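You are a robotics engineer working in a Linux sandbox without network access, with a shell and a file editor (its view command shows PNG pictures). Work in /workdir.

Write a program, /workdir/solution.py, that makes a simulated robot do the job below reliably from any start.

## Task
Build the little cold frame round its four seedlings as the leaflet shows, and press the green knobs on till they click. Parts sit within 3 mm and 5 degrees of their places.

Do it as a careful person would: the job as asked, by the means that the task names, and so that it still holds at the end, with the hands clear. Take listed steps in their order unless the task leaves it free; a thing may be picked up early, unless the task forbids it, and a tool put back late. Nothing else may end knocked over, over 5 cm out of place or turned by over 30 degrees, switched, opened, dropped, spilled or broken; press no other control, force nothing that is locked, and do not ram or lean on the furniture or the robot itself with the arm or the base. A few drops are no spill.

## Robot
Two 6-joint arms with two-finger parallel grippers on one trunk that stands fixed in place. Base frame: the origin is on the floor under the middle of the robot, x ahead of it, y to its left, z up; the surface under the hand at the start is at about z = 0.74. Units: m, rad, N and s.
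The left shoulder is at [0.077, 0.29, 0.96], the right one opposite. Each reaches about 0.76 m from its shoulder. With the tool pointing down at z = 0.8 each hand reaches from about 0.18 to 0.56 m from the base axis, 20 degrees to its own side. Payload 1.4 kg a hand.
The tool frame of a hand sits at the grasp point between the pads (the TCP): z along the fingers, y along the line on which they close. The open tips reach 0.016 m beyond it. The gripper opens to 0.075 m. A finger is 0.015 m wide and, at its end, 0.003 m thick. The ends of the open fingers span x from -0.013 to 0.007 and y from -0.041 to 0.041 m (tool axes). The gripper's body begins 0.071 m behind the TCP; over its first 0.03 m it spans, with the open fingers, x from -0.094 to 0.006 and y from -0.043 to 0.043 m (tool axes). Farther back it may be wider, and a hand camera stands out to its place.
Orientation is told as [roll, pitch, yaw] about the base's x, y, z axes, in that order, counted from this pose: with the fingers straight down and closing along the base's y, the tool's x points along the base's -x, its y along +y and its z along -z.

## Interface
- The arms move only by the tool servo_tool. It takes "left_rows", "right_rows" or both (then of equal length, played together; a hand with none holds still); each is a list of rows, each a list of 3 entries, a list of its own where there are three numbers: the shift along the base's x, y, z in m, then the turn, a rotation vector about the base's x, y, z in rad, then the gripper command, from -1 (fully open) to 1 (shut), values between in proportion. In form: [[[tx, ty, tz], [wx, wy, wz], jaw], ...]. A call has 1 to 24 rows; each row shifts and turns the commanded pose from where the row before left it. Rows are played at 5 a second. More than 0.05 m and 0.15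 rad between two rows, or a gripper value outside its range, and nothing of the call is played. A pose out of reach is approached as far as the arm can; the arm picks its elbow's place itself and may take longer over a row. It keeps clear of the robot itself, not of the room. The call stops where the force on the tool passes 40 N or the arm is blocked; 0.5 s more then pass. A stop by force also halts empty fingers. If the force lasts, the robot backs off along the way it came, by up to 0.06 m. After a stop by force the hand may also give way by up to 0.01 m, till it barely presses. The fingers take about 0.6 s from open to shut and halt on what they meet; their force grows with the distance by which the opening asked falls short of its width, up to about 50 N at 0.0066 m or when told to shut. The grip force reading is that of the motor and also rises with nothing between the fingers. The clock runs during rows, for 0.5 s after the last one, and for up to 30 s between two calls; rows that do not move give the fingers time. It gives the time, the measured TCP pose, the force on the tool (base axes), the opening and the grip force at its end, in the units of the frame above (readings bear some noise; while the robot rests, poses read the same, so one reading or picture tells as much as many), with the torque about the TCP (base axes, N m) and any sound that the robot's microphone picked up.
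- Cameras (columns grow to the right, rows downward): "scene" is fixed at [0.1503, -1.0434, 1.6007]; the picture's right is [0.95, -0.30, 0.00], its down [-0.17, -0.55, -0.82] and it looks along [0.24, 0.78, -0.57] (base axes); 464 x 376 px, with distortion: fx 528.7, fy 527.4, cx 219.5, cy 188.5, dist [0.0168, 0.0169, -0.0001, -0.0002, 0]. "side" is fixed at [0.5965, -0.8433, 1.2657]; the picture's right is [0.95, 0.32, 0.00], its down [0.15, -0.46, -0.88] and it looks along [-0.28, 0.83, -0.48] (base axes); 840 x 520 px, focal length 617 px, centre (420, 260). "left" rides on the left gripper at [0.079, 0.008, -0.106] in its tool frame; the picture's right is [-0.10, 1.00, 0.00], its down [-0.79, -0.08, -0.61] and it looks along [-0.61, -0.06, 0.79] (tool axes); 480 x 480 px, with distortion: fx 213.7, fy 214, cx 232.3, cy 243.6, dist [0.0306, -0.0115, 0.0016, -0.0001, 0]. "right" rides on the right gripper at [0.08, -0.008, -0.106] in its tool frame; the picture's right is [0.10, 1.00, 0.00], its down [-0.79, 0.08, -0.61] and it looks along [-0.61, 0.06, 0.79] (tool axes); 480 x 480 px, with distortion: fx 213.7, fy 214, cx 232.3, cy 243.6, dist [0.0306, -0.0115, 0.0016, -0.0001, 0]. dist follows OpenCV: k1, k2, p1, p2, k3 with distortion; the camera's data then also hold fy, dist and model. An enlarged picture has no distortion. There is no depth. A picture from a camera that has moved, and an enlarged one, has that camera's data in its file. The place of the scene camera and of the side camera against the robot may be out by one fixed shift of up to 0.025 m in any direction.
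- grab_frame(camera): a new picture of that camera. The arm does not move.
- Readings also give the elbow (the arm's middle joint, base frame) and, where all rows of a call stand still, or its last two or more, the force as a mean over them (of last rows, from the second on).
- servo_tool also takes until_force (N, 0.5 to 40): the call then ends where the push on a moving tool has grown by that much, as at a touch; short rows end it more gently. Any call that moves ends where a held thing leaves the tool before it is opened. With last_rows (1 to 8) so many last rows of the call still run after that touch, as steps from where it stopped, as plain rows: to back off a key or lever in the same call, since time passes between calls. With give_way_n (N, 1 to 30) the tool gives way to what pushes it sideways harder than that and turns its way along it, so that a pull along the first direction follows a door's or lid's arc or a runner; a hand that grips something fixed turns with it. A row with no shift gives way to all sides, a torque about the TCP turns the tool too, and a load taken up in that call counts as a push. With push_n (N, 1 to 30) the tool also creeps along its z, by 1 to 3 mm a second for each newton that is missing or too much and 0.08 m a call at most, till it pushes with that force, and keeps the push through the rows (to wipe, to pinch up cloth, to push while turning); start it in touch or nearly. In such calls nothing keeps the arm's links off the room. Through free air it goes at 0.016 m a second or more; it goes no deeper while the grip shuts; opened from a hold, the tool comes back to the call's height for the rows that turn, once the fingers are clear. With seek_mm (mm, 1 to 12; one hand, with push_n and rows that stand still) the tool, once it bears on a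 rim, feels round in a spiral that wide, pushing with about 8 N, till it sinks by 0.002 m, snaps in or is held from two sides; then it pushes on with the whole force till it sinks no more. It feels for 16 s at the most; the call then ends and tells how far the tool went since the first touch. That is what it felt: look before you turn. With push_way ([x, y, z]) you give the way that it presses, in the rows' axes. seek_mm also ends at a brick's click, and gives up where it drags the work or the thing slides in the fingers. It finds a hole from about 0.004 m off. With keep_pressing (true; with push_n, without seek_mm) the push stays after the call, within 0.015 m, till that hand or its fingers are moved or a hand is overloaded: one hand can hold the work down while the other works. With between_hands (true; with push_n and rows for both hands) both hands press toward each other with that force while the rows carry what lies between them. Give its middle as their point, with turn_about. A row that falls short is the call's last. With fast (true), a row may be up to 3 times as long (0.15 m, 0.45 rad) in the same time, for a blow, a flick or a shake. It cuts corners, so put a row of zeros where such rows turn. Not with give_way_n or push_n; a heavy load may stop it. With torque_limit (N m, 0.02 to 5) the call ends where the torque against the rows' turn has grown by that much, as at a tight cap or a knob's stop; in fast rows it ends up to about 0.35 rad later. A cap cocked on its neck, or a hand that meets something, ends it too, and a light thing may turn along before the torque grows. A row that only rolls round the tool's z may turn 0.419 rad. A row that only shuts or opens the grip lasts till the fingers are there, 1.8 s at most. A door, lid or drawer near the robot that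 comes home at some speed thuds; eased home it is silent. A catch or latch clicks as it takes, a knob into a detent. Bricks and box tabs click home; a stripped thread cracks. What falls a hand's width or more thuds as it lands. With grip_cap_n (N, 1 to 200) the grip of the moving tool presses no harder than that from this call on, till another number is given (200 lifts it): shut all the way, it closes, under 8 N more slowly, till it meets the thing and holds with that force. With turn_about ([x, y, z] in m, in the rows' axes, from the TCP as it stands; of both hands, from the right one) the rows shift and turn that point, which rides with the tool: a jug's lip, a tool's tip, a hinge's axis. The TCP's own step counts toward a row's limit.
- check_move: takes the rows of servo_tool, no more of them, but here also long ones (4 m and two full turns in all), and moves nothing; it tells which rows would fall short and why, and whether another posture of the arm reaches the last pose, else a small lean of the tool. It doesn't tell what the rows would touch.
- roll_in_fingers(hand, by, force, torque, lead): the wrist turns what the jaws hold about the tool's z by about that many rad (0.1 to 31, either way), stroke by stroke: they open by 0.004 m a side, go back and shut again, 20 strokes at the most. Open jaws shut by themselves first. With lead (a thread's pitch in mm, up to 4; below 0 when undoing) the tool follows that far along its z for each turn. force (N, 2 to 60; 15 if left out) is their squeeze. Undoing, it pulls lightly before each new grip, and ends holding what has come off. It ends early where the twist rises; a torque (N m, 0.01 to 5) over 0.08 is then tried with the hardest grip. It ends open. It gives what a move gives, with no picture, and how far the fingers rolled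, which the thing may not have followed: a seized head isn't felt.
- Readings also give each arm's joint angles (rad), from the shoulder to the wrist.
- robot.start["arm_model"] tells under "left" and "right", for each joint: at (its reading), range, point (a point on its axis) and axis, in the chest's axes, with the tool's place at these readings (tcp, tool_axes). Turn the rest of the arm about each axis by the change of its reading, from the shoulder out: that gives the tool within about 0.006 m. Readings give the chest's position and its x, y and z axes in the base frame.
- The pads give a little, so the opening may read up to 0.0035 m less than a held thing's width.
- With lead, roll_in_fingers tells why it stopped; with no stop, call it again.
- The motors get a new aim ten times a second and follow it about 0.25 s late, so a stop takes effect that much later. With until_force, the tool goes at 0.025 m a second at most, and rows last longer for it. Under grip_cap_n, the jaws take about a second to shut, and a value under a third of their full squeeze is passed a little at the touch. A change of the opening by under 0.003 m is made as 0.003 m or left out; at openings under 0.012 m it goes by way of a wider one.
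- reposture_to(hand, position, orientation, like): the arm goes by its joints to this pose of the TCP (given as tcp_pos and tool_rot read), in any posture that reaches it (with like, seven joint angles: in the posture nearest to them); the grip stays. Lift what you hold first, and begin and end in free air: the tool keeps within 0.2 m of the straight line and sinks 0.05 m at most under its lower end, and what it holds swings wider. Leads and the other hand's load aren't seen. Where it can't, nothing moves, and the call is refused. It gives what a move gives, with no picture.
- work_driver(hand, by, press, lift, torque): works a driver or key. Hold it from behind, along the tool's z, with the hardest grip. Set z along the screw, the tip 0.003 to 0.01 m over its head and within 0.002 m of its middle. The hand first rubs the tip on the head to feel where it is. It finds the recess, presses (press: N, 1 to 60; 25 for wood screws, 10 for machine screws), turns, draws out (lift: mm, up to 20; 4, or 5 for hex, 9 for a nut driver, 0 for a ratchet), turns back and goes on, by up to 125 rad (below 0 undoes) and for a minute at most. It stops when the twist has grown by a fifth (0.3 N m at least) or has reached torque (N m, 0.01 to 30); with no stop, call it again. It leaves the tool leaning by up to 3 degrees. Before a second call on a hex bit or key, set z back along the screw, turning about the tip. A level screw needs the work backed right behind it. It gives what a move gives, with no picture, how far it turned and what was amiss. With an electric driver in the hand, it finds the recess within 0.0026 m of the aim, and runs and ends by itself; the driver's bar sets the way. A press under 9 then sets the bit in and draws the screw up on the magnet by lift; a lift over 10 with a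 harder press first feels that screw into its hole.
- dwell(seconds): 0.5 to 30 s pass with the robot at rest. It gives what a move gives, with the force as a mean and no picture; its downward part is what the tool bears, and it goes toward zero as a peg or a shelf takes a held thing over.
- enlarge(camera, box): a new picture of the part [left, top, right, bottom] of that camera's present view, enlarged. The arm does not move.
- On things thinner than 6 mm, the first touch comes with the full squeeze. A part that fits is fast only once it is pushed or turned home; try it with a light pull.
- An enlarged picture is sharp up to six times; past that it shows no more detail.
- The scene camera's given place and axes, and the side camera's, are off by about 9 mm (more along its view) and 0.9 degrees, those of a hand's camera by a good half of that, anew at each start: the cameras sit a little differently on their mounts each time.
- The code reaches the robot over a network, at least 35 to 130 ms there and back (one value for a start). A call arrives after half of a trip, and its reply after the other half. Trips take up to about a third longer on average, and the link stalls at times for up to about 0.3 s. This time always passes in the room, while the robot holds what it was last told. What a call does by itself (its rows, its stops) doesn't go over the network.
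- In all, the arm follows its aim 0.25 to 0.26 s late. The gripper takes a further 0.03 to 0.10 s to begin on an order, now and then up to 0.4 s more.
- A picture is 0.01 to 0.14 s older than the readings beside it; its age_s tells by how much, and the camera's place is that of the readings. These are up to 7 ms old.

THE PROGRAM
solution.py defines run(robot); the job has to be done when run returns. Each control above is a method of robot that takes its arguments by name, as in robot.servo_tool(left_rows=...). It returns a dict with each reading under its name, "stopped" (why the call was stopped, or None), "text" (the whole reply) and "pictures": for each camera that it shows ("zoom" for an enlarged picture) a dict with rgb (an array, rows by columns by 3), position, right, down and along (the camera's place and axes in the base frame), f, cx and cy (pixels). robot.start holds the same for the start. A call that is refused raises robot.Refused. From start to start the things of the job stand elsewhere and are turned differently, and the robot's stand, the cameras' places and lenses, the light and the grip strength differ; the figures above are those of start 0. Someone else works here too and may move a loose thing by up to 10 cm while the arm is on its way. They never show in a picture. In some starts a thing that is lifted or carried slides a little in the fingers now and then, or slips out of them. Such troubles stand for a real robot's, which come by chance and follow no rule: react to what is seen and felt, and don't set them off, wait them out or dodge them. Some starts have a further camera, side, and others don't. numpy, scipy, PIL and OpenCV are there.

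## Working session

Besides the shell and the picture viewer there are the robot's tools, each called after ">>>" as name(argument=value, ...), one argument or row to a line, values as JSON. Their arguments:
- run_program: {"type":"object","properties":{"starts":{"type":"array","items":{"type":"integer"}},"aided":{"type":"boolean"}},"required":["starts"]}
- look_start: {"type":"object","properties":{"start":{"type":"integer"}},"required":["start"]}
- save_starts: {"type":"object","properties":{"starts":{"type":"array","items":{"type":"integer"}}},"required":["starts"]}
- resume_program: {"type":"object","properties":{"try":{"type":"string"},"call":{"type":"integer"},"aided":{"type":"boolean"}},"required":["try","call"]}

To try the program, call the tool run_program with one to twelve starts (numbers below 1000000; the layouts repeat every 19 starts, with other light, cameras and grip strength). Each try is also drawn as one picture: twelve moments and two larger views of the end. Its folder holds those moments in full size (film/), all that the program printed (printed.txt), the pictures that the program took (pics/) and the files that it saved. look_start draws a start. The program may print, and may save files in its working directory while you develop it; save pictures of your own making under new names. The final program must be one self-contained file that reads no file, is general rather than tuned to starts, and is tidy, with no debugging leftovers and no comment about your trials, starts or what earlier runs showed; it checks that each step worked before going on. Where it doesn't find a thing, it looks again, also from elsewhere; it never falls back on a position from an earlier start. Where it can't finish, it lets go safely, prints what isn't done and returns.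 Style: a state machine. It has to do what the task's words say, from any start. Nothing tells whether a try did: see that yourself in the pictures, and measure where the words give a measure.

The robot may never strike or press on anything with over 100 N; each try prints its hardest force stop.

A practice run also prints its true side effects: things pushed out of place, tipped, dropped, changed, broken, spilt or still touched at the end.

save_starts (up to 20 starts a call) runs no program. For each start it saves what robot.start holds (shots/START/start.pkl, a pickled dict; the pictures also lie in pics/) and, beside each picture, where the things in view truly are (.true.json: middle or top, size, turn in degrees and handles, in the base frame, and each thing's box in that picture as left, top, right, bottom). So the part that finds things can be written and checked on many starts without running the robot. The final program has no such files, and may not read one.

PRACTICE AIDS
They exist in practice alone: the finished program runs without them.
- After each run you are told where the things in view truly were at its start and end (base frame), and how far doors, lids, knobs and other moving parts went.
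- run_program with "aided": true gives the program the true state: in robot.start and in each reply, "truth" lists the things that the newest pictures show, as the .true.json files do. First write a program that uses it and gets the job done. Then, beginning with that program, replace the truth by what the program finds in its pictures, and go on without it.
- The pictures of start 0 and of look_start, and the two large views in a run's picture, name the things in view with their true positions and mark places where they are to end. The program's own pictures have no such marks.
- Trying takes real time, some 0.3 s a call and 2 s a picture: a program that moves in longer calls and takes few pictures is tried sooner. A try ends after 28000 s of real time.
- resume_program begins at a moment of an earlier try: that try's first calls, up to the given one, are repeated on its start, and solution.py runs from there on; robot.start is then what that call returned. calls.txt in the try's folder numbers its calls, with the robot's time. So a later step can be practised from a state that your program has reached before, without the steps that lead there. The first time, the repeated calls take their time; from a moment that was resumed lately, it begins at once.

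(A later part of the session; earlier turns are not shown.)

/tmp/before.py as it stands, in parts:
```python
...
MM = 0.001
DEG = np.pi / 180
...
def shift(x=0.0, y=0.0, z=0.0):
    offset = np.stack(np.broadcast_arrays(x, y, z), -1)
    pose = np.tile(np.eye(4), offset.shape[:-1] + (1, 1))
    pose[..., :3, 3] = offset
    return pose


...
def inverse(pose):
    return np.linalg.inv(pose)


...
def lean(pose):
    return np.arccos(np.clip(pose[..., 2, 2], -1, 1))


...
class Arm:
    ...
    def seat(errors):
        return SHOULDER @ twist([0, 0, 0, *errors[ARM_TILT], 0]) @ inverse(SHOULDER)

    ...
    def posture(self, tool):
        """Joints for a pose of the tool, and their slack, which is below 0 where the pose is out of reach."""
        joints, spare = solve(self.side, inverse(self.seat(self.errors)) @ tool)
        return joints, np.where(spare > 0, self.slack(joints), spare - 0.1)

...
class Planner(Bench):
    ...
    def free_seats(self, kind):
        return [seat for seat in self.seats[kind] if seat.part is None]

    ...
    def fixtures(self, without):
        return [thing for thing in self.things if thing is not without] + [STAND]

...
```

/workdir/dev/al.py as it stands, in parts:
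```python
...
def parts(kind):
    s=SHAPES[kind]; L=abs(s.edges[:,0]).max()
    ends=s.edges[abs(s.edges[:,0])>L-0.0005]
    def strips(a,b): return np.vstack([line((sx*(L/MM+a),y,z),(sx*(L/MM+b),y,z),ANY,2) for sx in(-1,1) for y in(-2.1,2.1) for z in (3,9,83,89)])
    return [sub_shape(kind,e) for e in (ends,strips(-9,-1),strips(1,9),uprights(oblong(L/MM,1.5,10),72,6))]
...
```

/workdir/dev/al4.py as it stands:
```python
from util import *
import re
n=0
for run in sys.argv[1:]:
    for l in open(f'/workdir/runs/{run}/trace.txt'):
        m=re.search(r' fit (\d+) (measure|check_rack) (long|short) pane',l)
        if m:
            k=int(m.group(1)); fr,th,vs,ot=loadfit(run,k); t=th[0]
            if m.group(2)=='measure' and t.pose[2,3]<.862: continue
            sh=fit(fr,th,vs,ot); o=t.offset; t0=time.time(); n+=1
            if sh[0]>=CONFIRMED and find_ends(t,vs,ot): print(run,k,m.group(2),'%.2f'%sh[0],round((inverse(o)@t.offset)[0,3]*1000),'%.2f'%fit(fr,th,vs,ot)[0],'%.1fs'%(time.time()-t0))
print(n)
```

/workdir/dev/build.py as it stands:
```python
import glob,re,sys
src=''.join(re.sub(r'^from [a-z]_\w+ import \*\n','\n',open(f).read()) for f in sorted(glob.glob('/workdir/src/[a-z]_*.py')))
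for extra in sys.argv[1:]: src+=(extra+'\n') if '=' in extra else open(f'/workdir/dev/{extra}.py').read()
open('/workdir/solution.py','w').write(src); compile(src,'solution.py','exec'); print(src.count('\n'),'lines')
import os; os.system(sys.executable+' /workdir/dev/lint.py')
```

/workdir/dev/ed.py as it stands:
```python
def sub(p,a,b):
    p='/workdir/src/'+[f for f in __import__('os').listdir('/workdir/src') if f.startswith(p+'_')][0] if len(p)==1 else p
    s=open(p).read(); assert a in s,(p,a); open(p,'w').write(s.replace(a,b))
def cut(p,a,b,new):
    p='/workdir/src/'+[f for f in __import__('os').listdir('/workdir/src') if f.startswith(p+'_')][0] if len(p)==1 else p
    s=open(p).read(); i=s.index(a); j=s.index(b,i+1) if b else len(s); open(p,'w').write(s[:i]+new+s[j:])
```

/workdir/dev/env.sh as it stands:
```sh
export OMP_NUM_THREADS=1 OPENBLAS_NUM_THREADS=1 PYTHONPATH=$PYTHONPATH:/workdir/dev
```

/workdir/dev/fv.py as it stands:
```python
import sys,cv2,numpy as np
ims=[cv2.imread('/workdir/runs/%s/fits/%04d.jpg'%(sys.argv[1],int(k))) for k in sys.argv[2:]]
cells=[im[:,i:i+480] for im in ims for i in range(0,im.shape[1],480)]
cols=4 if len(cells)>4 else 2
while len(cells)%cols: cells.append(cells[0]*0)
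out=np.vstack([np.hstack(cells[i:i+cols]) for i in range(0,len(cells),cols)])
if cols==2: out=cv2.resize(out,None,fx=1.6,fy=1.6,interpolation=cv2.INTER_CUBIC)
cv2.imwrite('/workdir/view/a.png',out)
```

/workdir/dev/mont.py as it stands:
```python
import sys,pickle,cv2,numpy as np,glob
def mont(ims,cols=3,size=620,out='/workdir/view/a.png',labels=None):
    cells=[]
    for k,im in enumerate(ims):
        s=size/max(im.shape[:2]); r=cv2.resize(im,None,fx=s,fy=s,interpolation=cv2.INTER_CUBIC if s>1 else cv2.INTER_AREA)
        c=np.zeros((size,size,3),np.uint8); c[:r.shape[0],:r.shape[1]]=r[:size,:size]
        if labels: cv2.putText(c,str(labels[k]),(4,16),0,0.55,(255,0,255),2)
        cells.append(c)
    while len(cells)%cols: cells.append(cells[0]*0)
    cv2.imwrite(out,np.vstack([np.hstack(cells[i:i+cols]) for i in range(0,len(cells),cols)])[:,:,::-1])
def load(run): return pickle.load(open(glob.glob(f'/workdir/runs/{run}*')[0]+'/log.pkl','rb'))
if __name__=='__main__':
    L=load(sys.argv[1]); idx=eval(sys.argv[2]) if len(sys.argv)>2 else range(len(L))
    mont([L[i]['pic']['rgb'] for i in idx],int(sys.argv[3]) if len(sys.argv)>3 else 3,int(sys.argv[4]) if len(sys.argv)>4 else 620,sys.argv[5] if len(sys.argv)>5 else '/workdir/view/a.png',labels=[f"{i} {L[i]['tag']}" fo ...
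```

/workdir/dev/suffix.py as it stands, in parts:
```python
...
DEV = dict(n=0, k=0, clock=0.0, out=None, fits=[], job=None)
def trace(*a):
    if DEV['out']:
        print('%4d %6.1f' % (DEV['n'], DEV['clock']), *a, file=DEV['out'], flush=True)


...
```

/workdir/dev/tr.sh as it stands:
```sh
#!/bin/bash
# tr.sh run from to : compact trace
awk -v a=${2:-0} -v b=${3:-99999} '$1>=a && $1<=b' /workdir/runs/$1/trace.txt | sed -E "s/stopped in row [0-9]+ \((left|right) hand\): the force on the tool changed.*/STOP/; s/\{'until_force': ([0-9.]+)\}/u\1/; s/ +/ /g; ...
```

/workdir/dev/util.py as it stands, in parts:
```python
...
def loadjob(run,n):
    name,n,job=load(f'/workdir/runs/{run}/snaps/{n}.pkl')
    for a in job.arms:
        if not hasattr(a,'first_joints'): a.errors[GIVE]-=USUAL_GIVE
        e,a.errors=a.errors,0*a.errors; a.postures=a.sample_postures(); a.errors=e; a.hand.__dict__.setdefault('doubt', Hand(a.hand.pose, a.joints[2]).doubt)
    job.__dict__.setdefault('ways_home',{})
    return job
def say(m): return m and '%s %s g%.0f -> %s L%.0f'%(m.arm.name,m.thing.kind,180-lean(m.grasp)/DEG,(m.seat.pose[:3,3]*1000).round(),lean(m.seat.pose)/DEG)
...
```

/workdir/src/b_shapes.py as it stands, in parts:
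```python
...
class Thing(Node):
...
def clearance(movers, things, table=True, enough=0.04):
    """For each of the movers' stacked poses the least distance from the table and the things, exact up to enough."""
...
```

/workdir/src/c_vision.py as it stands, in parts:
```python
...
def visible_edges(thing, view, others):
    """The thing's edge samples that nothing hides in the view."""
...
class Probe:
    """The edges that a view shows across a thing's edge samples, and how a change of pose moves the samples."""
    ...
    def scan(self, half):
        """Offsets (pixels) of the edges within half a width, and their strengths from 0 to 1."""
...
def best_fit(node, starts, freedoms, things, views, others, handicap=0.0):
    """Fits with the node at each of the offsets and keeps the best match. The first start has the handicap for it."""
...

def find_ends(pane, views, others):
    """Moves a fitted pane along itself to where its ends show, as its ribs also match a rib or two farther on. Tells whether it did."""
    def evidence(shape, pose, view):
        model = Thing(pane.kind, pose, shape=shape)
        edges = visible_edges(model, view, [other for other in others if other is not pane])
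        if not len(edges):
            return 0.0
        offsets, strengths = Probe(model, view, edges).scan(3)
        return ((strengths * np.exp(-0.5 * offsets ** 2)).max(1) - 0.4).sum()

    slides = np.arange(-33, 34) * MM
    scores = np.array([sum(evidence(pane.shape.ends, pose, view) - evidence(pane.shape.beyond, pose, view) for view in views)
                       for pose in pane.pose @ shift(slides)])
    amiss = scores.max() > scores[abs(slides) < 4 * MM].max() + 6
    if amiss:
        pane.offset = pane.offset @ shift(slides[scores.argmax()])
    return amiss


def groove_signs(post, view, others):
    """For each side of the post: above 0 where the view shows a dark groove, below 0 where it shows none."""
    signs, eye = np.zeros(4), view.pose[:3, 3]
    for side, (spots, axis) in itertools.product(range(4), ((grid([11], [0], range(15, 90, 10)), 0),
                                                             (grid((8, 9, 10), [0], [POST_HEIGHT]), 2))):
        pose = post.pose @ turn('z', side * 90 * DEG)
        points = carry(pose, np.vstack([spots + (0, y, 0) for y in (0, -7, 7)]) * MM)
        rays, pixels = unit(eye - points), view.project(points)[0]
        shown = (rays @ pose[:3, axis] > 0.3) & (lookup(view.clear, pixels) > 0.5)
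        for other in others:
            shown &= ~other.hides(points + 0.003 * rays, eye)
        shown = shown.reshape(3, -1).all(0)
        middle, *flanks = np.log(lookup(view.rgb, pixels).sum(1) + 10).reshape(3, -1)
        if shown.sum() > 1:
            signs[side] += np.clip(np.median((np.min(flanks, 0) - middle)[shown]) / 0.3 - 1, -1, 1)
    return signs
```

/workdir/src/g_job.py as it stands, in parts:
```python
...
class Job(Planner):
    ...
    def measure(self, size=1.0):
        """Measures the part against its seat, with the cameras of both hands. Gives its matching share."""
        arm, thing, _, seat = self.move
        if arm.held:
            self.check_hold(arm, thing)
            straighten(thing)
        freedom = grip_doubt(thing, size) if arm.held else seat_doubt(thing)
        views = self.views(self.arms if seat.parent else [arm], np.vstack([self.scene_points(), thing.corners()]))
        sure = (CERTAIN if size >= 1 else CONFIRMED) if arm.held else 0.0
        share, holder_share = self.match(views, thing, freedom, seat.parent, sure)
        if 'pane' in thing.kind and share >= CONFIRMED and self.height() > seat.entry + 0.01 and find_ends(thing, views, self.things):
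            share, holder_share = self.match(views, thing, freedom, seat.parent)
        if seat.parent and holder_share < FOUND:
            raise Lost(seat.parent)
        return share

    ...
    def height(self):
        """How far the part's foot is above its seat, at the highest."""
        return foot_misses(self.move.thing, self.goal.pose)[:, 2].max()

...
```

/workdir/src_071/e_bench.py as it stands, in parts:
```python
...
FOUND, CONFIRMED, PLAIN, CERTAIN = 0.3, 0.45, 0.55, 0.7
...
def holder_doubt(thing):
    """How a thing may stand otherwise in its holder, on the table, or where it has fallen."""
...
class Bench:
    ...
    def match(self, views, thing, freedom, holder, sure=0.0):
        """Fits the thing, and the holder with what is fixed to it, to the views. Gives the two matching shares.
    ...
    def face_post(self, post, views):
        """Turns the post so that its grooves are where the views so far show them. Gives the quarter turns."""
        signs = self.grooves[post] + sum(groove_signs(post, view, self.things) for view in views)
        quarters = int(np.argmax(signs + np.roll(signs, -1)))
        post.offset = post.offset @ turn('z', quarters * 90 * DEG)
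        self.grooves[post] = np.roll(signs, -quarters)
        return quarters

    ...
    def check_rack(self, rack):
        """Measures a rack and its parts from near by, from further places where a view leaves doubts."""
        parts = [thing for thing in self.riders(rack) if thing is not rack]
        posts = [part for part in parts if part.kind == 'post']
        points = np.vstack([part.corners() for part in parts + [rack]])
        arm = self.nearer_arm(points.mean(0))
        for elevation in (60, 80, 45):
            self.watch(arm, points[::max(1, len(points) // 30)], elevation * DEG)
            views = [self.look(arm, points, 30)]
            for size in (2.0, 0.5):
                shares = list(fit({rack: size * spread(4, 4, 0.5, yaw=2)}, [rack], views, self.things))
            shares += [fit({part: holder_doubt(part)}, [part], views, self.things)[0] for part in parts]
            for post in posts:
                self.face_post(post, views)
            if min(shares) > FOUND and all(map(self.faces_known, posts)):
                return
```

```bash
cd /workdir/dev; . ./env.sh; python - <<'E'
from ed import *
cut('c','def find_ends(','def groove_signs(','''def find_ends(pane, freedom, views, others):
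    """Fits a pane anew if its ends show elsewhere along it: its ribs match just as well a rib or two farther on."""
    def evidence(shape, pose, view):
        model = Thing(pane.kind, pose, shape=shape)
        edges = visible_edges(model, view, [other for other in others if other is not pane])
        if not len(edges):
            return 0.0
        offsets, strengths = Probe(model, view, edges).scan(3)
        return ((strengths * np.exp(-0.5 * offsets ** 2)).max(1) - 0.4).sum()

    slides = np.arange(-33, 34) * MM
    scores = np.array([sum(evidence(pane.shape.ends, pose, view) - evidence(pane.shape.beyond, pose, view) for view in views)
                       for pose in pane.pose @ shift(slides)])
    if scores.max() > scores[abs(slides) < 4 * MM].max() + 6:
        best_fit(pane, pane.offset @ shift([0, slides[scores.argmax()]]), {pane: freedom}, [pane], views, others)


''')
sub('g','''        if 'pane' in thing.kind and share >= CONFIRMED and self.height() > seat.entry + 0.01 and find_ends(thing, views, self.things):
            share, holder_share = self.match(views, thing, freedom, seat.parent)
''','''        if 'pane' in thing.kind and share >= FOUND and self.height() > seat.entry + 0.01:
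            find_ends(thing, freedom, views, self.things)
''')
sub('e','''        posts = [part for part in parts if part.kind == 'post']
        points''','''        posts, panes = [[part for part in parts if kind in part.kind] for kind in ('post', 'pane')]
        points''')
sub('e','''                self.face_post(post, views)
            if min(shares)''','''                self.face_post(post, views)
            for pane in panes:
                find_ends(pane, holder_doubt(pane), views, self.things)
            if min(shares)''')
E
sed -n '/def seek/,/def fill_rack/p' ../src/e_bench.py
sed -i 's/if sh\[0\]>=CONFIRMED and find_ends(t,vs,ot): print/find_ends(t,fr[t],vs,ot)\n            if o is not t.offset: print/' al4.py; python al4.py 072_start184 072_start185 & python al4.py 072_start203 072_start147; wait; W=170 bash tr.sh 062_start147 705 790 | grep -v rows | head -60
```

```text
    def seek(self, thing, views, others):
        """Looks for a lost part in its holder, and then all over the table. Tells whether it is found."""
        last = thing.offset, thing.parent
        if thing.parent and self.match(self.close_views(thing.corners()), thing, holder_doubt(thing), thing.parent, CERTAIN)[0] > CONFIRMED:
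            return True
        guesses = self.green_guesses if thing.kind in GREENS else self.pale_guesses
        if any(self.examine(thing, *guess) for guess in guesses(thing, views, others)):
            return True
        thing.offset, thing.parent = last
        return False

    def fill_rack(self, rack):
072_start203 135 check_rack 0.52 10 0.73 0.2s
41
072_start184 187 check_rack 0.74 -10 0.82 0.2s
072_start184 193 measure 0.57 -10 0.61 0.7s
072_start184 194 measure 0.58 -10 0.61 0.7s
072_start184 205 measure 0.63 0 0.64 0.6s
072_start184 206 measure 0.60 -10 0.64 0.6s
072_start184 208 measure 0.60 10 0.61 0.6s
072_start184 214 check_rack 0.19 0 0.19 0.2s
072_start184 217 check_rack 0.17 26 0.17 0.2s
072_start184 220 check_rack 0.18 27 0.19 0.2s
072_start184 227 check_rack 0.18 -2 0.18 0.2s
072_start184 230 check_rack 0.18 26 0.17 0.2s
072_start184 233 check_rack 0.17 22 0.15 0.2s
072_start184 241 check_rack 0.17 26 0.17 0.2s
072_start184 244 check_rack 0.19 26 0.20 0.2s
072_start184 247 check_rack 0.19 26 0.18 0.2s
49
705 STATE insert
707 fit 208 measure long pane [0.52 0.8 0.78 0.57 0.73 0.84] base 1.0/0.1 hand 0.5/0.4 hand 2.1/0.5 long 3.4/0.5
707 JUMP 209 measure long pane [0.59 0.79 0.78 0.59 0.74 0.84] 5.8/0.1 [382.92 173.29 884.98] [-0.01 0. 1. ]
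707 off [ 4.26 5.09 122.98] [-0.04 -0.48 0.25] miss 6.9
712 fit 210 measure long pane [0.57 0.78 0.78 0.58 0.75 0.83] base 0.1/0.0 hand 0.3/0.4 hand 0.2/0.1 long 1.0/0.3
712 off [ 1.01 -0.24 124.82] [ 0.26 -0.1 0.24] miss 1.4
717 fit 211 measure long pane [0.54 0.82 0.79 0.5 0.78 0.83] base 0.4/0.0 hand 0.7/0.1 hand 0.4/0.1 long 0.3/0.2
717 off [-1.46 -0.84 93.6 ] [0. 0.53 0.22] miss 2.0
722 fit 212 measure long pane [0.56 0.81 0.78 0.51 0.77 0.83] base 0.1/0.0 hand 0.7/0.3 hand 0.1/0.0 long 0.3/0.2
722 off [ 1.54 -0.11 95.8 ] [-0.13 -0.01 0.11] miss 1.7
728 fit 213 measure long pane [0.55 0.82 0.79 0.59 0.76 0.82] base 0.4/0.1 hand 0.7/0.3 hand 0.3/0.1 long 0.3/0.3
728 off [ 1.8 -1.19 95.78] [-0.2 -0.46 -0.41] miss 2.7
731 fit 214 measure long pane [0.54 0.81 0.8 0.51 0.78 0.84] base 0.2/0.0 hand 0.9/0.4 hand 0.1/0.1 long 0.3/0.2
731 off [ 0.19 -0.42 95.41] [ 0.02 -0.11 -0.2 ] miss 0.7
735 fit 215 measure long pane [0.28 0.48 0.25 0.08 0.39 0.52] base 1.6/1.4 hand 2.3/1.4 hand 0.8/0.9 long 3.9/2.1
735 off [-1.15 15.77 23.67] [ 2.94 -0.39 -1. ] miss 16.1
738 fit 216 measure long pane [0.27 0.84 0.82 0.5 0.77 0.81] base 4.1/0.8 hand 1.0/0.4 hand 1.5/1.1 long 5.7/3.0
738 off [ -3.39 16.81 103.11] [ 1.49 0.62 -1.14] miss 17.5
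744 fit 217 measure long pane [0.29 0.83 0.85 0.49 0.75 0.84] base 0.6/0.0 hand 1.0/0.4 hand 0.4/0.1 long 1.9/0.7
744 off [ 0.13 -1.75 96.98] [-0.1 -0.01 -0.15] miss 1.8
750 fit 218 measure long pane [0.3 0.82 0.81 0.49 0.74 0.83] base 0.1/0.0 hand 0.9/0.4 hand 0.1/0.0 long 4.9/1.7
750 off [ 1.29 -3.93 93.46] [-1.72 0.1 -0.11] miss 4.2
756 fit 219 measure long pane [0.3 0.83 0.82 0.54 0.72 0.81] base 0.4/0.1 hand 1.0/0.3 hand 0.2/0.1 long 4.8/1.8
756 off [-0.23 -5.73 93.33] [-1.74 -0.23 -0.12] miss 5.8
760 fit 220 measure long pane [0.3 0.83 0.84 0.6 0.75 0.81] base 0.6/0.1 hand 0.8/0.3 hand 0.3/0.1 long 3.0/1.0
760 off [-0.99 0.32 95.6 ] [0.08 0.25 0.85] miss 2.3
766 fit 221 measure long pane [0.32 0.82 0.82 0.61 0.75 0.82] base 0.3/0.0 hand 1.1/0.4 hand 0.2/0.0 long 2.4/1.1
766 off [ 0.46 -2.42 93.18] [-1.14 0.03 -0.58] miss 2.8
772 fit 222 measure long pane [0.32 0.83 0.85 0.58 0.74 0.8 ] base 0.2/0.0 hand 0.6/0.3 hand 0.1/0.0 long 2.2/0.6
772 off [-0.84 -2.18 93.41] [-0.42 -0.03 -0.24] miss 2.5
776 fit 223 measure long pane [0.29 0.84 0.82 0.56 0.74 0.79] base 0.1/0.0 hand 0.9/0.4 hand 0.1/0.0 long 1.8/0.4
776 off [ 0.68 -2.61 93.27] [-1.04 -0.31 0.34] miss 2.8
780 fit 224 measure long pane [0.3 0.68 0.35 0. 0.28 0.79] base 1.2/0.3 hand 2.0/0.5 hand 1.8/0.2 long 2.7/1.6
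780 off [ 1.78 -13.34 14.79] [-3.75 -0.18 -0.36] miss 13.7
783 fit 225 measure long pane [0.28 0.8 0.8 0.56 0.78 0.78] base 1.9/0.2 hand 0.8/0.3 hand 1.4/0.2 long 0.8/0.2
783 JUMP 226 measure long pane [0.32 0.8 0.8 0.55 0.77 0.78] 6.2/1.6 [376.68 144.39 864.8 ] [-0.01 0.09 1. ]
783 off [ 0.62 -17.57 102.8 ] [-5.39 -0.37 0.39] miss 18.0
787 fit 227 measure long pane [0.3 0.84 0.8 0.53 0.77 0.8 ] base 0.3/0.0 hand 1.2/0.6 hand 0.2/0.1 long 1.3/0.5
787 JUMP 228 measure long pane [0.31 0.85 0.8 0.54 0.77 0.8 ] 3.0/0.5 [376.57 157.59 855.06] [-0. 0. 1.]
787 off [ 0.58 -4.59 93.06] [-0.19 -0.08 -0.18] miss 4.7
```

```bash
cd /workdir/dev; . ./env.sh; python - <<'E'
from ed import *
sub('e','''        posts, panes = [[part for part in parts if kind in part.kind] for kind in ('post', 'pane')]
''','''        posts = [part for part in parts if part.kind == 'post']
''')
sub('e','''            for post in posts:
                self.face_post(post, views)
            for pane in panes:
                find_ends(pane, holder_doubt(pane), views, self.things)
''','''            for part, share in zip(parts, shares[1:]):
                if part in posts:
                    self.face_post(part, views)
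                elif share > FOUND:
                    find_ends(part, holder_doubt(part), views, self.things)
''')
E
grep -n "parent" ../src/e_bench.py | sed -n 1,30p
cat > catch.py <<'E'

_align = Job.align
def biased(self, offset, tol):
    t = self.move.thing
    if 'pane' in t.kind and self.move.seat in self.seats[t.kind]:
        t.aligns = getattr(t, 'aligns', 0) + 1
        n = len(self.free_seats(t.kind))
        if t.aligns <= (2 if n == 2 else 4):
            t.way = getattr(t, 'way', np.random.default_rng().choice([-1, 1]))
            offset = shift(*self.goal.pose[:3, 0] * 0.008 * t.way) @ offset
    r = _align(self, offset, tol)
    if not r: trace('  CAUGHT'); print('caught', DEV['n'], end='; ')
    return r
Job.align = biased
E
rm -rf ../runs/072*/pics ../runs/072*/film ../runs/071_start203/pics ../runs/071_start203/film; python build.py suffix catch "STOP_AFTER=['long pane']" "SETBACKS=6"
```

```text
28:    if thing.parent is None:
189:        hand = thing.parent if thing.parent is not holder else None
191:        freedoms.update({view.parent: view.parent.doubt for view in views if marks or not hand})
347:        freedom, thing.parent = spread(6, 6, 6, 8, 8, 8 * bool(thing.shape.symmetry), about=shift(*thing.shape.centre)), None
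348:        best_fit(thing, poses, {thing: freedom, **{view.parent: view.parent.doubt for view in views}}, [thing], views, self.things)
356:        if self.match(views, thing, 0.3 * freedom, thing.parent)[0] < (CONFIRMED if thing.kind in GREENS else PLAIN):
358:        if not thing.parent and thing.corners()[:, 2].min() < TABLE + 6 * MM:
365:        last = thing.offset, thing.parent
366:        if thing.parent and self.match(self.close_views(thing.corners()), thing, holder_doubt(thing), thing.parent, CERTAIN)[0] > CONFIRMED:
371:        thing.offset, thing.parent = last
lint ok
2660 lines
```

>>> run_program(
  starts=[184,203,185,186,187,188],
)

```text
start 184: the program ran to its end; ended at 1054 s after 924 calls; force stops 0; side effects: none; picture: runs/073_start184/film.png
truly, at the start (base frame, m): frame base middle [0.49, 0.07, 0.751], turned -90.0 degrees; potted seedling middle [0.643, 0.119, 0.776], turned -116.0 degrees; potted seedling middle [0.513, -0.332, 0.776], turned 133.0 degrees; potted seedling middle [0.5, -0.095, 0.776], turned 61.0 degrees; potted seedling middle [0.412, -0.395, 0.776], turned 104.0 degrees; corner post middle [0.599, -0.12, 0.814], turned -175.0 degrees; corner post middle [0.604, -0.176, 0.814], turned 95.0 degrees; corner post middle [0.609, -0.232, 0.814], turned -175.0 degrees; corner post middle [0.614, -0.288, 0.814], turned 95.0 degrees; short pane middle [0.544, 0.353, 0.791], turned -82.0 degrees; short pane middle [0.584, 0.359, 0.791], turned -82.0 degrees; long pane middle [0.623, 0.364, 0.791], turned -82.0 degrees; long pane middle [0.663, 0.37, 0.791], turned -82.0 degrees; top frame middle [0.409, 0.366, 0.748], turned -91.0 degrees; frame lid middle [0.359, -0.125, 0.755], turned -82.0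 degrees; frame lid middle [0.383, -0.25, 0.755], turned -142.0 degrees
truly, at the end (base frame, m): frame base middle [0.455, 0.061, 0.751], turned -67.0 degrees; potted seedling middle [0.466, 0.112, 0.788], turned 147.0 degrees; potted seedling middle [0.445, 0.011, 0.788], turned 156.0 degrees; potted seedling middle [0.411, 0.089, 0.788], turned 99.0 degrees; potted seedling middle [0.498, 0.034, 0.788], turned -158.0 degrees; corner post middle [0.478, 0.174, 0.814], turned -157.0 degrees; corner post middle [0.433, -0.052, 0.814], turned 23.0 degrees; corner post middle [0.358, 0.123, 0.814], turned -66.0 degrees; corner post middle [0.552, -0.001, 0.814], turned 113.0 degrees; short pane middle [0.493, -0.026, 0.807], turned 24.0 degrees; short pane middle [0.419, 0.149, 0.807], turned 23.0 degrees; long pane middle [0.515, 0.088, 0.807], turned -67.0 degrees; long pane middle [0.396, 0.036, 0.807], turned -67.0 degrees; top frame middle [0.409, 0.366, 0.748], turned -91.0 degrees; frame lid middle [0.359, -0.125, 0.755], turned -82.0 degrees; frame lid middle [0.383, -0.25, 0.755], turned -142.0 degrees
caught 516; caught 718; caught 888; done {'pot': 4, 'post': 4, 'short pane': 2, 'long pane': 2, 'frame': 0, 'knob': 0, 'lid': 0} cpu 204 mem 679

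start 203: the program ran to its end; ended at 1357 s after 1205 calls; force stops 0; side effects: none; picture: runs/073_start203/film.png
truly, at the start (base frame, m): frame base middle [0.49, 0.07, 0.751], turned -90.0 degrees; potted seedling middle [0.643, 0.119, 0.776], turned -116.0 degrees; potted seedling middle [0.513, -0.332, 0.776], turned 133.0 degrees; potted seedling middle [0.5, -0.095, 0.776], turned 61.0 degrees; potted seedling middle [0.412, -0.395, 0.776], turned 104.0 degrees; corner post middle [0.599, -0.12, 0.814], turned -175.0 degrees; corner post middle [0.604, -0.176, 0.814], turned 95.0 degrees; corner post middle [0.609, -0.232, 0.814], turned -175.0 degrees; corner post middle [0.614, -0.288, 0.814], turned 95.0 degrees; short pane middle [0.544, 0.353, 0.791], turned -82.0 degrees; short pane middle [0.584, 0.359, 0.791], turned -82.0 degrees; long pane middle [0.623, 0.364, 0.791], turned -82.0 degrees; long pane middle [0.663, 0.37, 0.791], turned -82.0 degrees; top frame middle [0.409, 0.366, 0.748], turned -91.0 degrees; frame lid middle [0.359, -0.125, 0.755], turned -82.0 degrees; frame lid middle [0.383, -0.25, 0.755], turned -142.0 degrees
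truly, at the end (base frame, m): frame base middle [0.451, 0.062, 0.751], turned -66.0 degrees; potted seedling middle [0.462, 0.112, 0.788], turned 147.0 degrees; potted seedling middle [0.44, 0.012, 0.788], turned 156.0 degrees; potted seedling middle [0.406, 0.09, 0.788], turned 99.0 degrees; potted seedling middle [0.494, 0.034, 0.788], turned -157.0 degrees; corner post middle [0.472, 0.175, 0.814], turned -157.0 degrees; corner post middle [0.428, -0.051, 0.814], turned 24.0 degrees; corner post middle [0.353, 0.123, 0.814], turned -67.0 degrees; corner post middle [0.548, 0.001, 0.814], turned 115.0 degrees; short pane middle [0.487, -0.025, 0.807], turned 24.0 degrees; short pane middle [0.413, 0.149, 0.807], turned 23.0 degrees; long pane middle [0.51, 0.087, 0.807], turned -67.0 degrees; long pane middle [0.391, 0.036, 0.807], turned -67.0 degrees; top frame middle [0.409, 0.366, 0.748], turned -91.0 degrees; frame lid middle [0.359, -0.125, 0.755], turned -82.0 degrees; frame lid middle [0.383, -0.25, 0.755], turned -142.0 degrees
675 insert Setback: the short pane does not go in.
caught 915; 919 insert Setback: the long pane does not go in.
caught 1138; done {'pot': 4, 'post': 4, 'short pane': 2, 'long pane': 2, 'frame': 0, 'knob': 0, 'lid': 0} cpu 221 mem 762

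start 185: the program ran to its end; ended at 1259 s after 1043 calls; force stops 0; side effects: none; picture: runs/073_start185/film.png
truly, at the start (base frame, m): frame base middle [0.446, 0.173, 0.751], turned -88.0 degrees; potted seedling middle [0.678, -0.044, 0.776], turned 73.0 degrees; potted seedling middle [0.602, 0.117, 0.776], turned 134.0 degrees; potted seedling middle [0.297, -0.264, 0.776], turned 179.0 degrees; potted seedling middle [0.466, -0.242, 0.776], turned 81.0 degrees; corner post middle [0.531, 0.007, 0.814], turned 179.0 degrees; corner post middle [0.53, -0.049, 0.814], turned 89.0 degrees; corner post middle [0.529, -0.105, 0.814], turned 179.0 degrees; corner post middle [0.529, -0.161, 0.814], turned 89.0 degrees; short pane middle [0.484, 0.454, 0.791], turned -90.0 degrees; short pane middle [0.524, 0.455, 0.791], turned -90.0 degrees; long pane middle [0.564, 0.455, 0.791], turned -90.0 degrees; long pane middle [0.604, 0.455, 0.791], turned -90.0 degrees; top frame middle [0.348, 0.449, 0.748], turned -92.0 degrees; frame lid middle [0.386, -0.017, 0.755], turned -100.0 degrees; frame lid middle [0.304, -0.141, 0.755], turned 97.0 degrees
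truly, at the end (base frame, m): frame base middle [0.446, 0.173, 0.751], turned -88.0 degrees; potted seedling middle [0.478, 0.133, 0.788], turned 108.0 degrees; potted seedling middle [0.415, 0.213, 0.788], turned -150.0 degrees; potted seedling middle [0.476, 0.216, 0.788], turned -147.0 degrees; potted seedling middle [0.419, 0.131, 0.788], turned 144.0 degrees; corner post middle [0.378, 0.265, 0.814], turned -88.0 degrees; corner post middle [0.515, 0.08, 0.814], turned 92.0 degrees; corner post middle [0.508, 0.27, 0.814], turned -179.0 degrees; corner post middle [0.385, 0.076, 0.814], turned 2.0 degrees; short pane middle [0.449, 0.078, 0.807], turned -178.0 degrees; short pane middle [0.443, 0.268, 0.807], turned -177.0 degrees; long pane middle [0.381, 0.17, 0.807], turned 92.0 degrees; long pane middle [0.511, 0.174, 0.807], turned 92.0 degrees; top frame middle [0.348, 0.449, 0.748], turned -92.0 degrees; frame lid middle [0.386, -0.017, 0.755], turned -100.0 degrees; frame lid middle [0.304, -0.141, 0.755], turned 97.0 degrees
caught 661; 665 insert Setback: the long pane does not go in.
937 insert Setback: the long pane does not go in.
done {'pot': 4, 'post': 4, 'short pane': 2, 'long pane': 2, 'frame': 0, 'knob': 0, 'lid': 0} cpu 325 mem 296

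start 186: the program ran to its end; ended at 852 s after 708 calls; force stops 0; side effects: none; picture: runs/073_start186/film.png
truly, at the start (base frame, m): frame base middle [0.434, 0.161, 0.751], turned -83.0 degrees; potted seedling middle [0.752, -0.027, 0.776], turned -171.0 degrees; potted seedling middle [0.453, -0.103, 0.776], turned -23.0 degrees; potted seedling middle [0.427, -0.193, 0.776], turned -155.0 degrees; potted seedling middle [0.391, -0.326, 0.776], turned 97.0 degrees; corner post middle [0.543, -0.02, 0.814], turned 175.0 degrees; corner post middle [0.538, -0.076, 0.814], turned 85.0 degrees; corner post middle [0.534, -0.132, 0.814], turned 175.0 degrees; corner post middle [0.529, -0.187, 0.814], turned 85.0 degrees; short pane middle [0.496, 0.446, 0.791], turned -81.0 degrees; short pane middle [0.536, 0.452, 0.791], turned -81.0 degrees; long pane middle [0.575, 0.459, 0.791], turned -81.0 degrees; long pane middle [0.615, 0.465, 0.791], turned -81.0 degrees; top frame middle [0.355, 0.484, 0.748], turned -93.0 degrees; frame lid middle [0.317, -0.03, 0.755], turned -91.0 degrees; frame lid middle [0.302, -0.171, 0.755], turned -82.0 degrees
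truly, at the end (base frame, m): frame base middle [0.434, 0.161, 0.751], turned -83.0 degrees; potted seedling middle [0.398, 0.2, 0.788], turned -140.0 degrees; potted seedling middle [0.458, 0.205, 0.788], turned -63.0 degrees; potted seedling middle [0.409, 0.114, 0.788], turned -89.0 degrees; potted seedling middle [0.47, 0.122, 0.788], turned 89.0 degrees; corner post middle [0.487, 0.263, 0.814], turned -173.0 degrees; corner post middle [0.51, 0.074, 0.814], turned 97.0 degrees; corner post middle [0.358, 0.247, 0.814], turned -83.0 degrees; corner post middle [0.381, 0.058, 0.814], turned 7.0 degrees; short pane middle [0.445, 0.066, 0.807], turned -173.0 degrees; short pane middle [0.423, 0.255, 0.807], turned -174.0 degrees; long pane middle [0.499, 0.169, 0.807], turned 97.0 degrees; long pane middle [0.37, 0.152, 0.807], turned 97.0 degrees; top frame middle [0.355, 0.484, 0.748], turned -93.0 degrees; frame lid middle [0.317, -0.03, 0.755], turned -91.0 degrees; frame lid middle [0.302, -0.171, 0.755], turned -82.0 degrees
221 grasp Setback: the lift of the post was stopped: stopped in row 2 (right hand): the held thing left the tool; the commanded pose is now the measured one.
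caught 517; caught 530; caught 608; caught 669; done {'pot': 4, 'post': 4, 'short pane': 2, 'long pane': 2, 'frame': 0, 'knob': 0, 'lid': 0} cpu 147 mem 463

start 187: the program ran to its end; ended at 875 s after 713 calls; force stops 0; side effects: none; picture: runs/073_start187/film.png
truly, at the start (base frame, m): frame base middle [0.429, 0.036, 0.751], turned -177.0 degrees; potted seedling middle [0.402, -0.134, 0.776], turned -78.0 degrees; potted seedling middle [0.371, -0.323, 0.776], turned -18.0 degrees; potted seedling middle [0.369, -0.226, 0.776], turned 72.0 degrees; potted seedling middle [0.259, -0.411, 0.776], turned 162.0 degrees; corner post middle [0.514, -0.116, 0.814], turned 179.0 degrees; corner post middle [0.513, -0.172, 0.814], turned 89.0 degrees; corner post middle [0.512, -0.228, 0.814], turned 179.0 degrees; corner post middle [0.511, -0.284, 0.814], turned 89.0 degrees; short pane middle [0.432, 0.255, 0.791], turned -92.0 degrees; short pane middle [0.472, 0.254, 0.791], turned -92.0 degrees; long pane middle [0.511, 0.252, 0.791], turned -92.0 degrees; long pane middle [0.551, 0.251, 0.791], turned -92.0 degrees; top frame middle [0.309, 0.309, 0.748], turned -88.0 degrees; frame lid middle [0.268, -0.123, 0.755], turned 84.0 degrees; frame lid middle [0.268, -0.228, 0.755], turned -96.0 degrees
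truly, at the end (base frame, m): frame base middle [0.429, 0.036, 0.751], turned -177.0 degrees; potted seedling middle [0.39, 0.004, 0.788], turned 0.0 degrees; potted seedling middle [0.384, 0.062, 0.788], turned -30.0 degrees; potted seedling middle [0.473, 0.009, 0.788], turned 61.0 degrees; potted seedling middle [0.47, 0.069, 0.788], turned -60.0 degrees; corner post middle [0.52, 0.107, 0.814], turned -177.0 degrees; corner post middle [0.337, -0.034, 0.814], turned 4.0 degrees; corner post middle [0.33, 0.096, 0.814], turned -86.0 degrees; corner post middle [0.527, -0.024, 0.814], turned 93.0 degrees; short pane middle [0.523, 0.042, 0.807], turned -87.0 degrees; short pane middle [0.333, 0.031, 0.807], turned -87.0 degrees; long pane middle [0.431, -0.029, 0.807], turned 3.0 degrees; long pane middle [0.424, 0.102, 0.807], turned 3.0 degrees; top frame middle [0.309, 0.309, 0.748], turned -88.0 degrees; frame lid middle [0.268, -0.123, 0.755], turned 84.0 degrees; frame lid middle [0.268, -0.228, 0.755], turned -96.0 degrees
caught 528; caught 543; done {'pot': 4, 'post': 4, 'short pane': 2, 'long pane': 2, 'frame': 0, 'knob': 0, 'lid': 0} cpu 170 mem 591

start 188: the program ran to its end; ended at 1012 s after 865 calls; force stops 0; side effects: none; picture: runs/073_start188/film.png
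truly, at the start (base frame, m): frame base middle [0.489, 0.064, 0.751], turned -89.0 degrees; potted seedling middle [0.554, -0.385, 0.776], turned -47.0 degrees; potted seedling middle [0.461, -0.32, 0.776], turned -139.0 degrees; potted seedling middle [0.665, 0.059, 0.776], turned -13.0 degrees; potted seedling middle [0.37, -0.325, 0.776], turned -151.0 degrees; corner post middle [0.599, -0.104, 0.814], turned -172.0 degrees; corner post middle [0.607, -0.159, 0.814], turned 98.0 degrees; corner post middle [0.614, -0.215, 0.814], turned -172.0 degrees; corner post middle [0.622, -0.27, 0.814], turned 98.0 degrees; short pane middle [0.524, 0.274, 0.791], turned -73.0 degrees; short pane middle [0.562, 0.285, 0.791], turned -73.0 degrees; long pane middle [0.601, 0.297, 0.791], turned -73.0 degrees; long pane middle [0.639, 0.308, 0.791], turned -73.0 degrees; top frame middle [0.382, 0.368, 0.748], turned -95.0 degrees; frame lid middle [0.413, -0.125, 0.755], turned -77.0 degrees; frame lid middle [0.361, -0.227, 0.755], turned -94.0 degrees
truly, at the end (base frame, m): frame base middle [0.451, 0.07, 0.751], turned -66.0 degrees; potted seedling middle [0.44, 0.021, 0.788], turned 7.0 degrees; potted seedling middle [0.407, 0.097, 0.788], turned -84.0 degrees; potted seedling middle [0.46, 0.121, 0.788], turned -49.0 degrees; potted seedling middle [0.496, 0.045, 0.788], turned -172.0 degrees; corner post middle [0.472, 0.183, 0.814], turned -156.0 degrees; corner post middle [0.43, -0.044, 0.814], turned 24.0 degrees; corner post middle [0.353, 0.13, 0.814], turned -67.0 degrees; corner post middle [0.549, 0.009, 0.814], turned 114.0 degrees; short pane middle [0.491, -0.017, 0.807], turned 25.0 degrees; short pane middle [0.413, 0.157, 0.807], turned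 23.0 degrees; long pane middle [0.392, 0.042, 0.807], turned -66.0 degrees; long pane middle [0.511, 0.096, 0.807], turned -66.0 degrees; top frame middle [0.382, 0.368, 0.748], turned -95.0 degrees; frame lid middle [0.413, -0.125, 0.755], turned -77.0 degrees; frame lid middle [0.361, -0.227, 0.755], turned -94.0 degrees
caught 617; caught 699; caught 712; caught 826; done {'pot': 4, 'post': 4, 'short pane': 2, 'long pane': 2, 'frame': 0, 'knob': 0, 'lid': 0} cpu 171 mem 536
```

```bash
cd /workdir/dev; W=110 bash tr.sh 073_start185 640 945 | grep -v -e rows -e " fit " | cut -c1-100 | awk 'NR<=90'
```

```text
642 off [ 0.07 10.44 117.51] [ 1.48 -0.18 0.13] miss 10.5
645 off [ 0.43 9.29 118.37] [0.4 0.1 0.34] miss 9.4
648 off [ -0.36 8.23 119.35] [-0.23 -0.13 -0.13] miss 8.2
652 off [ -0.1 9.87 117.74] [0.92 0.06 0.02] miss 9.9
655 off [ -0.03 11.67 114.63] [ 2.57 -0.14 -0.08] miss 11.8
661 JUMP 184 measure long pane [0.62 0.76 0.76 0.31 0.75 0.25] 26.8/18.9 [380.54 201.85 854.86] [ 0.
661 off [-1.41 32.89 92.86] [18.31 0.84 -0.41] miss 37.4
661 CAUGHT
665 off [ -6.76 37.33 148.47] [19.14 2.31 -0.66] miss 43.0
665 TROUBLE the long pane does not go in
665 STATE recover
666 STATE carry
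670 STATE insert
672 off [ 1. -3.28 124.8 ] [-2.93 0.85 -0.97] miss 4.5
677 off [ -1.01 2.5 121.98] [-0.02 0.21 0.41] miss 3.1
680 off [ 0.08 0.37 126.61] [ 0.24 -0.31 0.22] miss 0.5
683 off [ 0.04 -3.05 46.6 ] [-0.53 -0.23 -0.38] miss 3.3
686 off [ 1.42 -3.39 44.89] [-1.12 0.05 -0.62] miss 4.3
689 off [ 1.2 -3.8 45.57] [-0.88 0.17 -0.72] miss 4.7
692 off [ 1.53 -5.32 45.11] [-1.44 -0.42 -0.71] miss 6.2
695 off [ 0.4 -5.19 44.33] [-1.25 0.17 -0.8 ] miss 5.8
698 off [ 0.61 -6. 43.88] [-1.55 -0.13 -0.87] miss 6.7
701 off [ 1.84 -5.36 44.4 ] [-1.24 0.01 -0.86] miss 6.5
704 off [ 2.03 -8.24 42.3 ] [-1.94 0.07 -1.11] miss 9.5
707 off [ 3.3 -9.88 41.32] [-2.4 -0.18 -1.33] miss 11.8
710 off [ 2.71 -12.37 39.67] [-3.09 -0.24 -1.61] miss 14.1
713 off [ 4.06 -13.91 39.9 ] [-3.17 -0.22 -1.61] miss 16.1
716 off [ 3.29 -12.07 40.42] [-2.71 -0.02 -1.53] miss 13.9
719 off [ 2.75 -12.32 40.92] [-2.76 -0.18 -1.5 ] miss 13.9
722 off [ 1.49 -9.65 41.84] [-2.29 0.11 -1.21] miss 10.7
725 off [ 1.4 -8.97 41.91] [-2.14 0.07 -1.1 ] miss 9.9
728 off [ 0.32 -9.34 40.29] [-2.56 0.29 -1.01] miss 10.0
732 off [ 1.28 -12.33 37.94] [-3.59 0.06 -1.37] miss 13.5
735 off [ 2.52 -14.73 36.59] [-4.18 -0.24 -1.6 ] miss 16.4
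738 off [ 2.58 -14.11 38.49] [-3.71 -0.38 -1.68] miss 15.8
741 off [ 2.93 -14.31 40.1 ] [-3.24 -0.33 -1.75] miss 16.1
744 off [ 3.81 -12.55 41.39] [-2.78 -0.21 -1.46] miss 14.5
747 off [ 2.6 -10.68 41.96] [-2.4 -0.2 -1.28] miss 12.1
750 off [ 1.57 -10.1 41.64] [-2.37 0.1 -1.26] miss 11.2
753 off [ 0.78 -11.12 41.02] [-2.54 0.16 -1.29] miss 12.0
756 off [ 2.51 -8.88 42.07] [-2.14 0.01 -1.25] miss 10.4
760 off [ 2.99 -11.5 38.98] [-3.22 -0.26 -1.45] miss 13.3
764 off [ 4.16 -11.39 38.63] [-3.07 -0.47 -1.68] miss 13.9
767 off [ 3.06 -12.37 38.27] [-3.33 -0.4 -1.66] miss 14.3
770 off [ 4.69 -12.55 39.17] [-2.93 -0.25 -1.87] miss 15.4
773 off [ 1.9 -12.11 39. ] [-3.03 0.18 -1.55] miss 13.5
776 off [ 4.16 -11.92 40.63] [-2.99 -0.27 -1.27] miss 13.9
779 off [ 3.58 -9.3 41.08] [-2.22 -0.06 -1.08] miss 11.1
782 off [ 3.96 -9.69 41.8 ] [-2.39 -0.76 -1.12] miss 11.7
785 off [ 2.38 -9.74 39.94] [-2.51 0.05 -1.05] miss 11.0
788 off [ 3.35 -10.57 38.34] [-3.2 -0.22 -1.12] miss 12.2
791 off [ 4.27 -11.05 38.33] [-3.39 -0.64 -1.17] miss 13.1
794 off [ 4.17 -11.15 38.12] [-3.5 -0.52 -1.13] miss 13.1
797 off [ 4.25 -13.72 37.81] [-3.81 -0.71 -1.39] miss 15.8
800 off [ 4.04 -14.44 39.76] [-3.28 -0.49 -1.55] miss 16.5
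803 off [ 4.04 -14.38 39.49] [-3.24 -0.4 -1.6 ] miss 16.5
806 off [ 3.43 -13.5 40.6 ] [-3.12 -0.55 -1.49] miss 15.3
809 off [ 1.62 -10.77 41.21] [-2.43 -0.22 -1.18] miss 11.8
812 off [ 1.18 -9.14 41.84] [-2.23 0.02 -1.1 ] miss 10.0
815 off [ 0.34 -10.53 41.19] [-2.51 0.17 -1.26] miss 11.3
819 off [ 0.43 -13.2 38.13] [-3.64 0.05 -1.5 ] miss 14.2
822 off [ 0.93 -14.33 37.69] [-3.91 -0.08 -1.57] miss 15.5
825 off [ 3.85 -13.99 38.34] [-3.54 -0.32 -1.74] miss 16.2
828 off [ 4.06 -14.1 39.44] [-3.24 -0.23 -1.65] miss 16.3
831 off [ 2.94 -15.01 39.28] [-3.35 0.07 -1.65] miss 16.7
834 off [ 3.35 -13.14 40.52] [-2.87 0.01 -1.49] miss 14.9
837 off [ 3.18 -13.1 40.02] [-2.97 -0.08 -1.4 ] miss 14.8
840 off [ 2.13 -12.26 40.66] [-2.78 -0.05 -1.2 ] miss 13.4
843 off [ 4.13 -10.6 41.57] [-2.51 -0.23 -1.06] miss 12.5
846 off [ 3.67 -10.4 39.44] [-2.94 -0.19 -1.02] miss 12.1
850 off [ 4.47 -10.83 38.34] [-3.07 -0.52 -1.18] miss 13.0
853 off [ 4.46 -13.44 37.46] [-3.51 -0.74 -1.43] miss 15.6
856 off [ 4.39 -13.91 37.95] [-3.23 -0.29 -1.67] miss 16.3
859 off [ 4.02 -14.49 38.59] [-3.57 -0.48 -1.6 ] miss 16.6
862 off [ 3.23 -12.14 39.14] [-3.03 -0.19 -1.52] miss 14.0
865 off [ 3.07 -12.34 40.32] [-3.05 -0.38 -1.54] miss 14.1
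868 off [ 1.13 -10.47 39.25] [-2.87 0.22 -1.46] miss 11.6
871 off [ 1.45 -11. 40.66] [-3.06 -0.28 -1.41] miss 12.2
875 off [ 0.59 -13.06 35.79] [-4.3 -0.12 -1.6 ] miss 14.3
878 off [ 0.95 -13.28 35.84] [-4.31 -0.16 -1.63] miss 14.6
881 off [ 0.74 -13.65 35.79] [-4.49 0.01 -1.65] miss 14.9
884 off [ 1.9 -17.79 36.77] [-4.67 -0.18 -2.15] miss 19.6
887 off [ 3.73 -16.13 39.58] [-3.44 -0.19 -1.68] miss 18.1
890 off [ 2.41 -14.14 40.3 ] [-3. -0.15 -1.42] miss 15.5
893 off [ 1.64 -13.25 41.21] [-2.8 -0.05 -1.36] miss 14.4
896 off [ 1.62 -11.18 41.81] [-2.36 0.05 -1.24] miss 12.3
899 off [ 3.07 -10.96 42.39] [-2.33 -0.54 -1.18] miss 12.5
902 off [ 1.16 -9.22 43.19] [-2.04 -0.13 -0.84] miss 9.9
906 off [ 1.21 -9.26 40.82] [-2.56 0. -0.91] miss 10.0
909 off [ 2.75 -11.1 39.86] [-3.14 -0.7 -1.11] miss 12.5
```

```bash
cd /workdir/dev; . ./env.sh; W=130 bash tr.sh 073_start185 676 692;  W=130 bash tr.sh 073_start185 930 1043 | grep -e STATE -e TROUBLE; k=$(W=130 bash tr.sh 073_start185 683 683 | grep -o "fit [0-9]*" | cut -d' ' -f2); python fv.py 073_start185 $((k-1)) $k $((k+10)) $((k+20)); python - <<'E'
from util import *
j=loadjob('073_start185',670); m=j.move; a=m.arm
print(say(m)); 
for h in (0.125,0.045,0.021,0):
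    q,s=a.posture(shift(z=h)@j.goal.pose@inverse(m.thing.offset)); print(h,q,s,[round(clearance([p],j.fixtures(m.thing))[0]*1000) for p in a.parts(q[None])])
print(a.joints, lean(a.hand.pose)/DEG)
E
```

```text
677 fit 188 measure long pane [0.58 0.91] pane 1.9/0.2 hand 1.2/0.2 hand 1.1/0.2 long 0.5/0.2
677 off [ -1.01 2.5 121.98] [-0.02 0.21 0.41] miss 3.1
678 l 1 rows u10 at [551.8, 423.9, 949.4] F [-1.3, -0.6, -0.7] w 3.1 g 51.7 
680 fit 189 measure long pane [0.57 0.9 ] pane 1.0/0.1 hand 0.7/0.2 hand 0.6/0.1 long 0.3/0.1
680 off [ 0.08 0.37 126.61] [ 0.24 -0.31 0.22] miss 0.5
681 l 5 rows u10 at [551.4, 421.9, 869.6] F [-1.2, 0.5, 0.0] w 3.1 g 52.1 STOP
683 fit 190 measure long pane [0.62 0.89] pane 0.3/0.0 hand 0.2/0.1 hand 0.2/0.1 long 0.5/0.1
683 off [ 0.04 -3.05 46.6 ] [-0.53 -0.23 -0.38] miss 3.3
684 l 2 rows u10 at [551.9, 422.6, 867.6] F [-0.9, 0.2, 3.2] w 3.1 g 52.1 STOP
686 fit 191 measure long pane [0.61 0.88] pane 0.4/0.1 hand 0.7/0.1 hand 0.3/0.0 long 0.3/0.1
686 off [ 1.42 -3.39 44.89] [-1.12 0.05 -0.62] miss 4.3
687 l 2 rows u10 at [552.9, 421.7, 869.0] F [-1.6, -0.8, -0.6] w 3.1 g 52.5 STOP
689 fit 192 measure long pane [0.59 0.89] pane 0.2/0.0 hand 0.3/0.1 hand 0.2/0.0 long 0.3/0.1
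689 off [ 1.2 -3.8 45.57] [-0.88 0.17 -0.72] miss 4.7
690 l 2 rows u10 at [552.5, 420.8, 869.0] F [-1.8, 0.1, 0.2] w 3.1 g 52.0 STOP
692 fit 193 measure long pane [0.61 0.88] pane 0.1/0.0 hand 0.4/0.1 hand 0.3/0.0 long 0.1/0.1
692 off [ 1.53 -5.32 45.11] [-1.44 -0.42 -0.71] miss 6.2
937 TROUBLE the long pane does not go in
937 STATE recover
939 STATE carry
942 STATE insert
978 STATE release
980 STATE verify
982 STATE choose mem 296
982 STATE survey
1008 STATE choose mem 296
1008 STATE grasp left long pane [519.21 457.41 744.87] to [380. 170. 762.] tilt 10
1017 STATE carry
1021 STATE insert
1039 STATE release
1041 STATE verify
1043 STATE choose mem 296
left long pane g20 -> [557. 450. 745.] L0
0.125 [-0.09  0.78  1.    1.08  2.3   1.13] 0.3033963069493691 [40, 40, 40, -47, 40, 40]
0.045 [-0.09  0.81  1.26  0.79  2.3   1.13] 0.43179015933107295 [40, 40, 15, -46, 40, 40]
0.021 [-0.09  0.84  1.31  0.71  2.3   1.12] 0.45551131346349 [40, 40, 7, -47, 40, 40]
0 [-0.09  0.87  1.34  0.65  2.3   1.12] 0.47179003202476316 [40, 40, 7, -47, 40, 40]
[-0.1   0.78  0.99  1.09  2.29  1.12] 136.39126082295653
```

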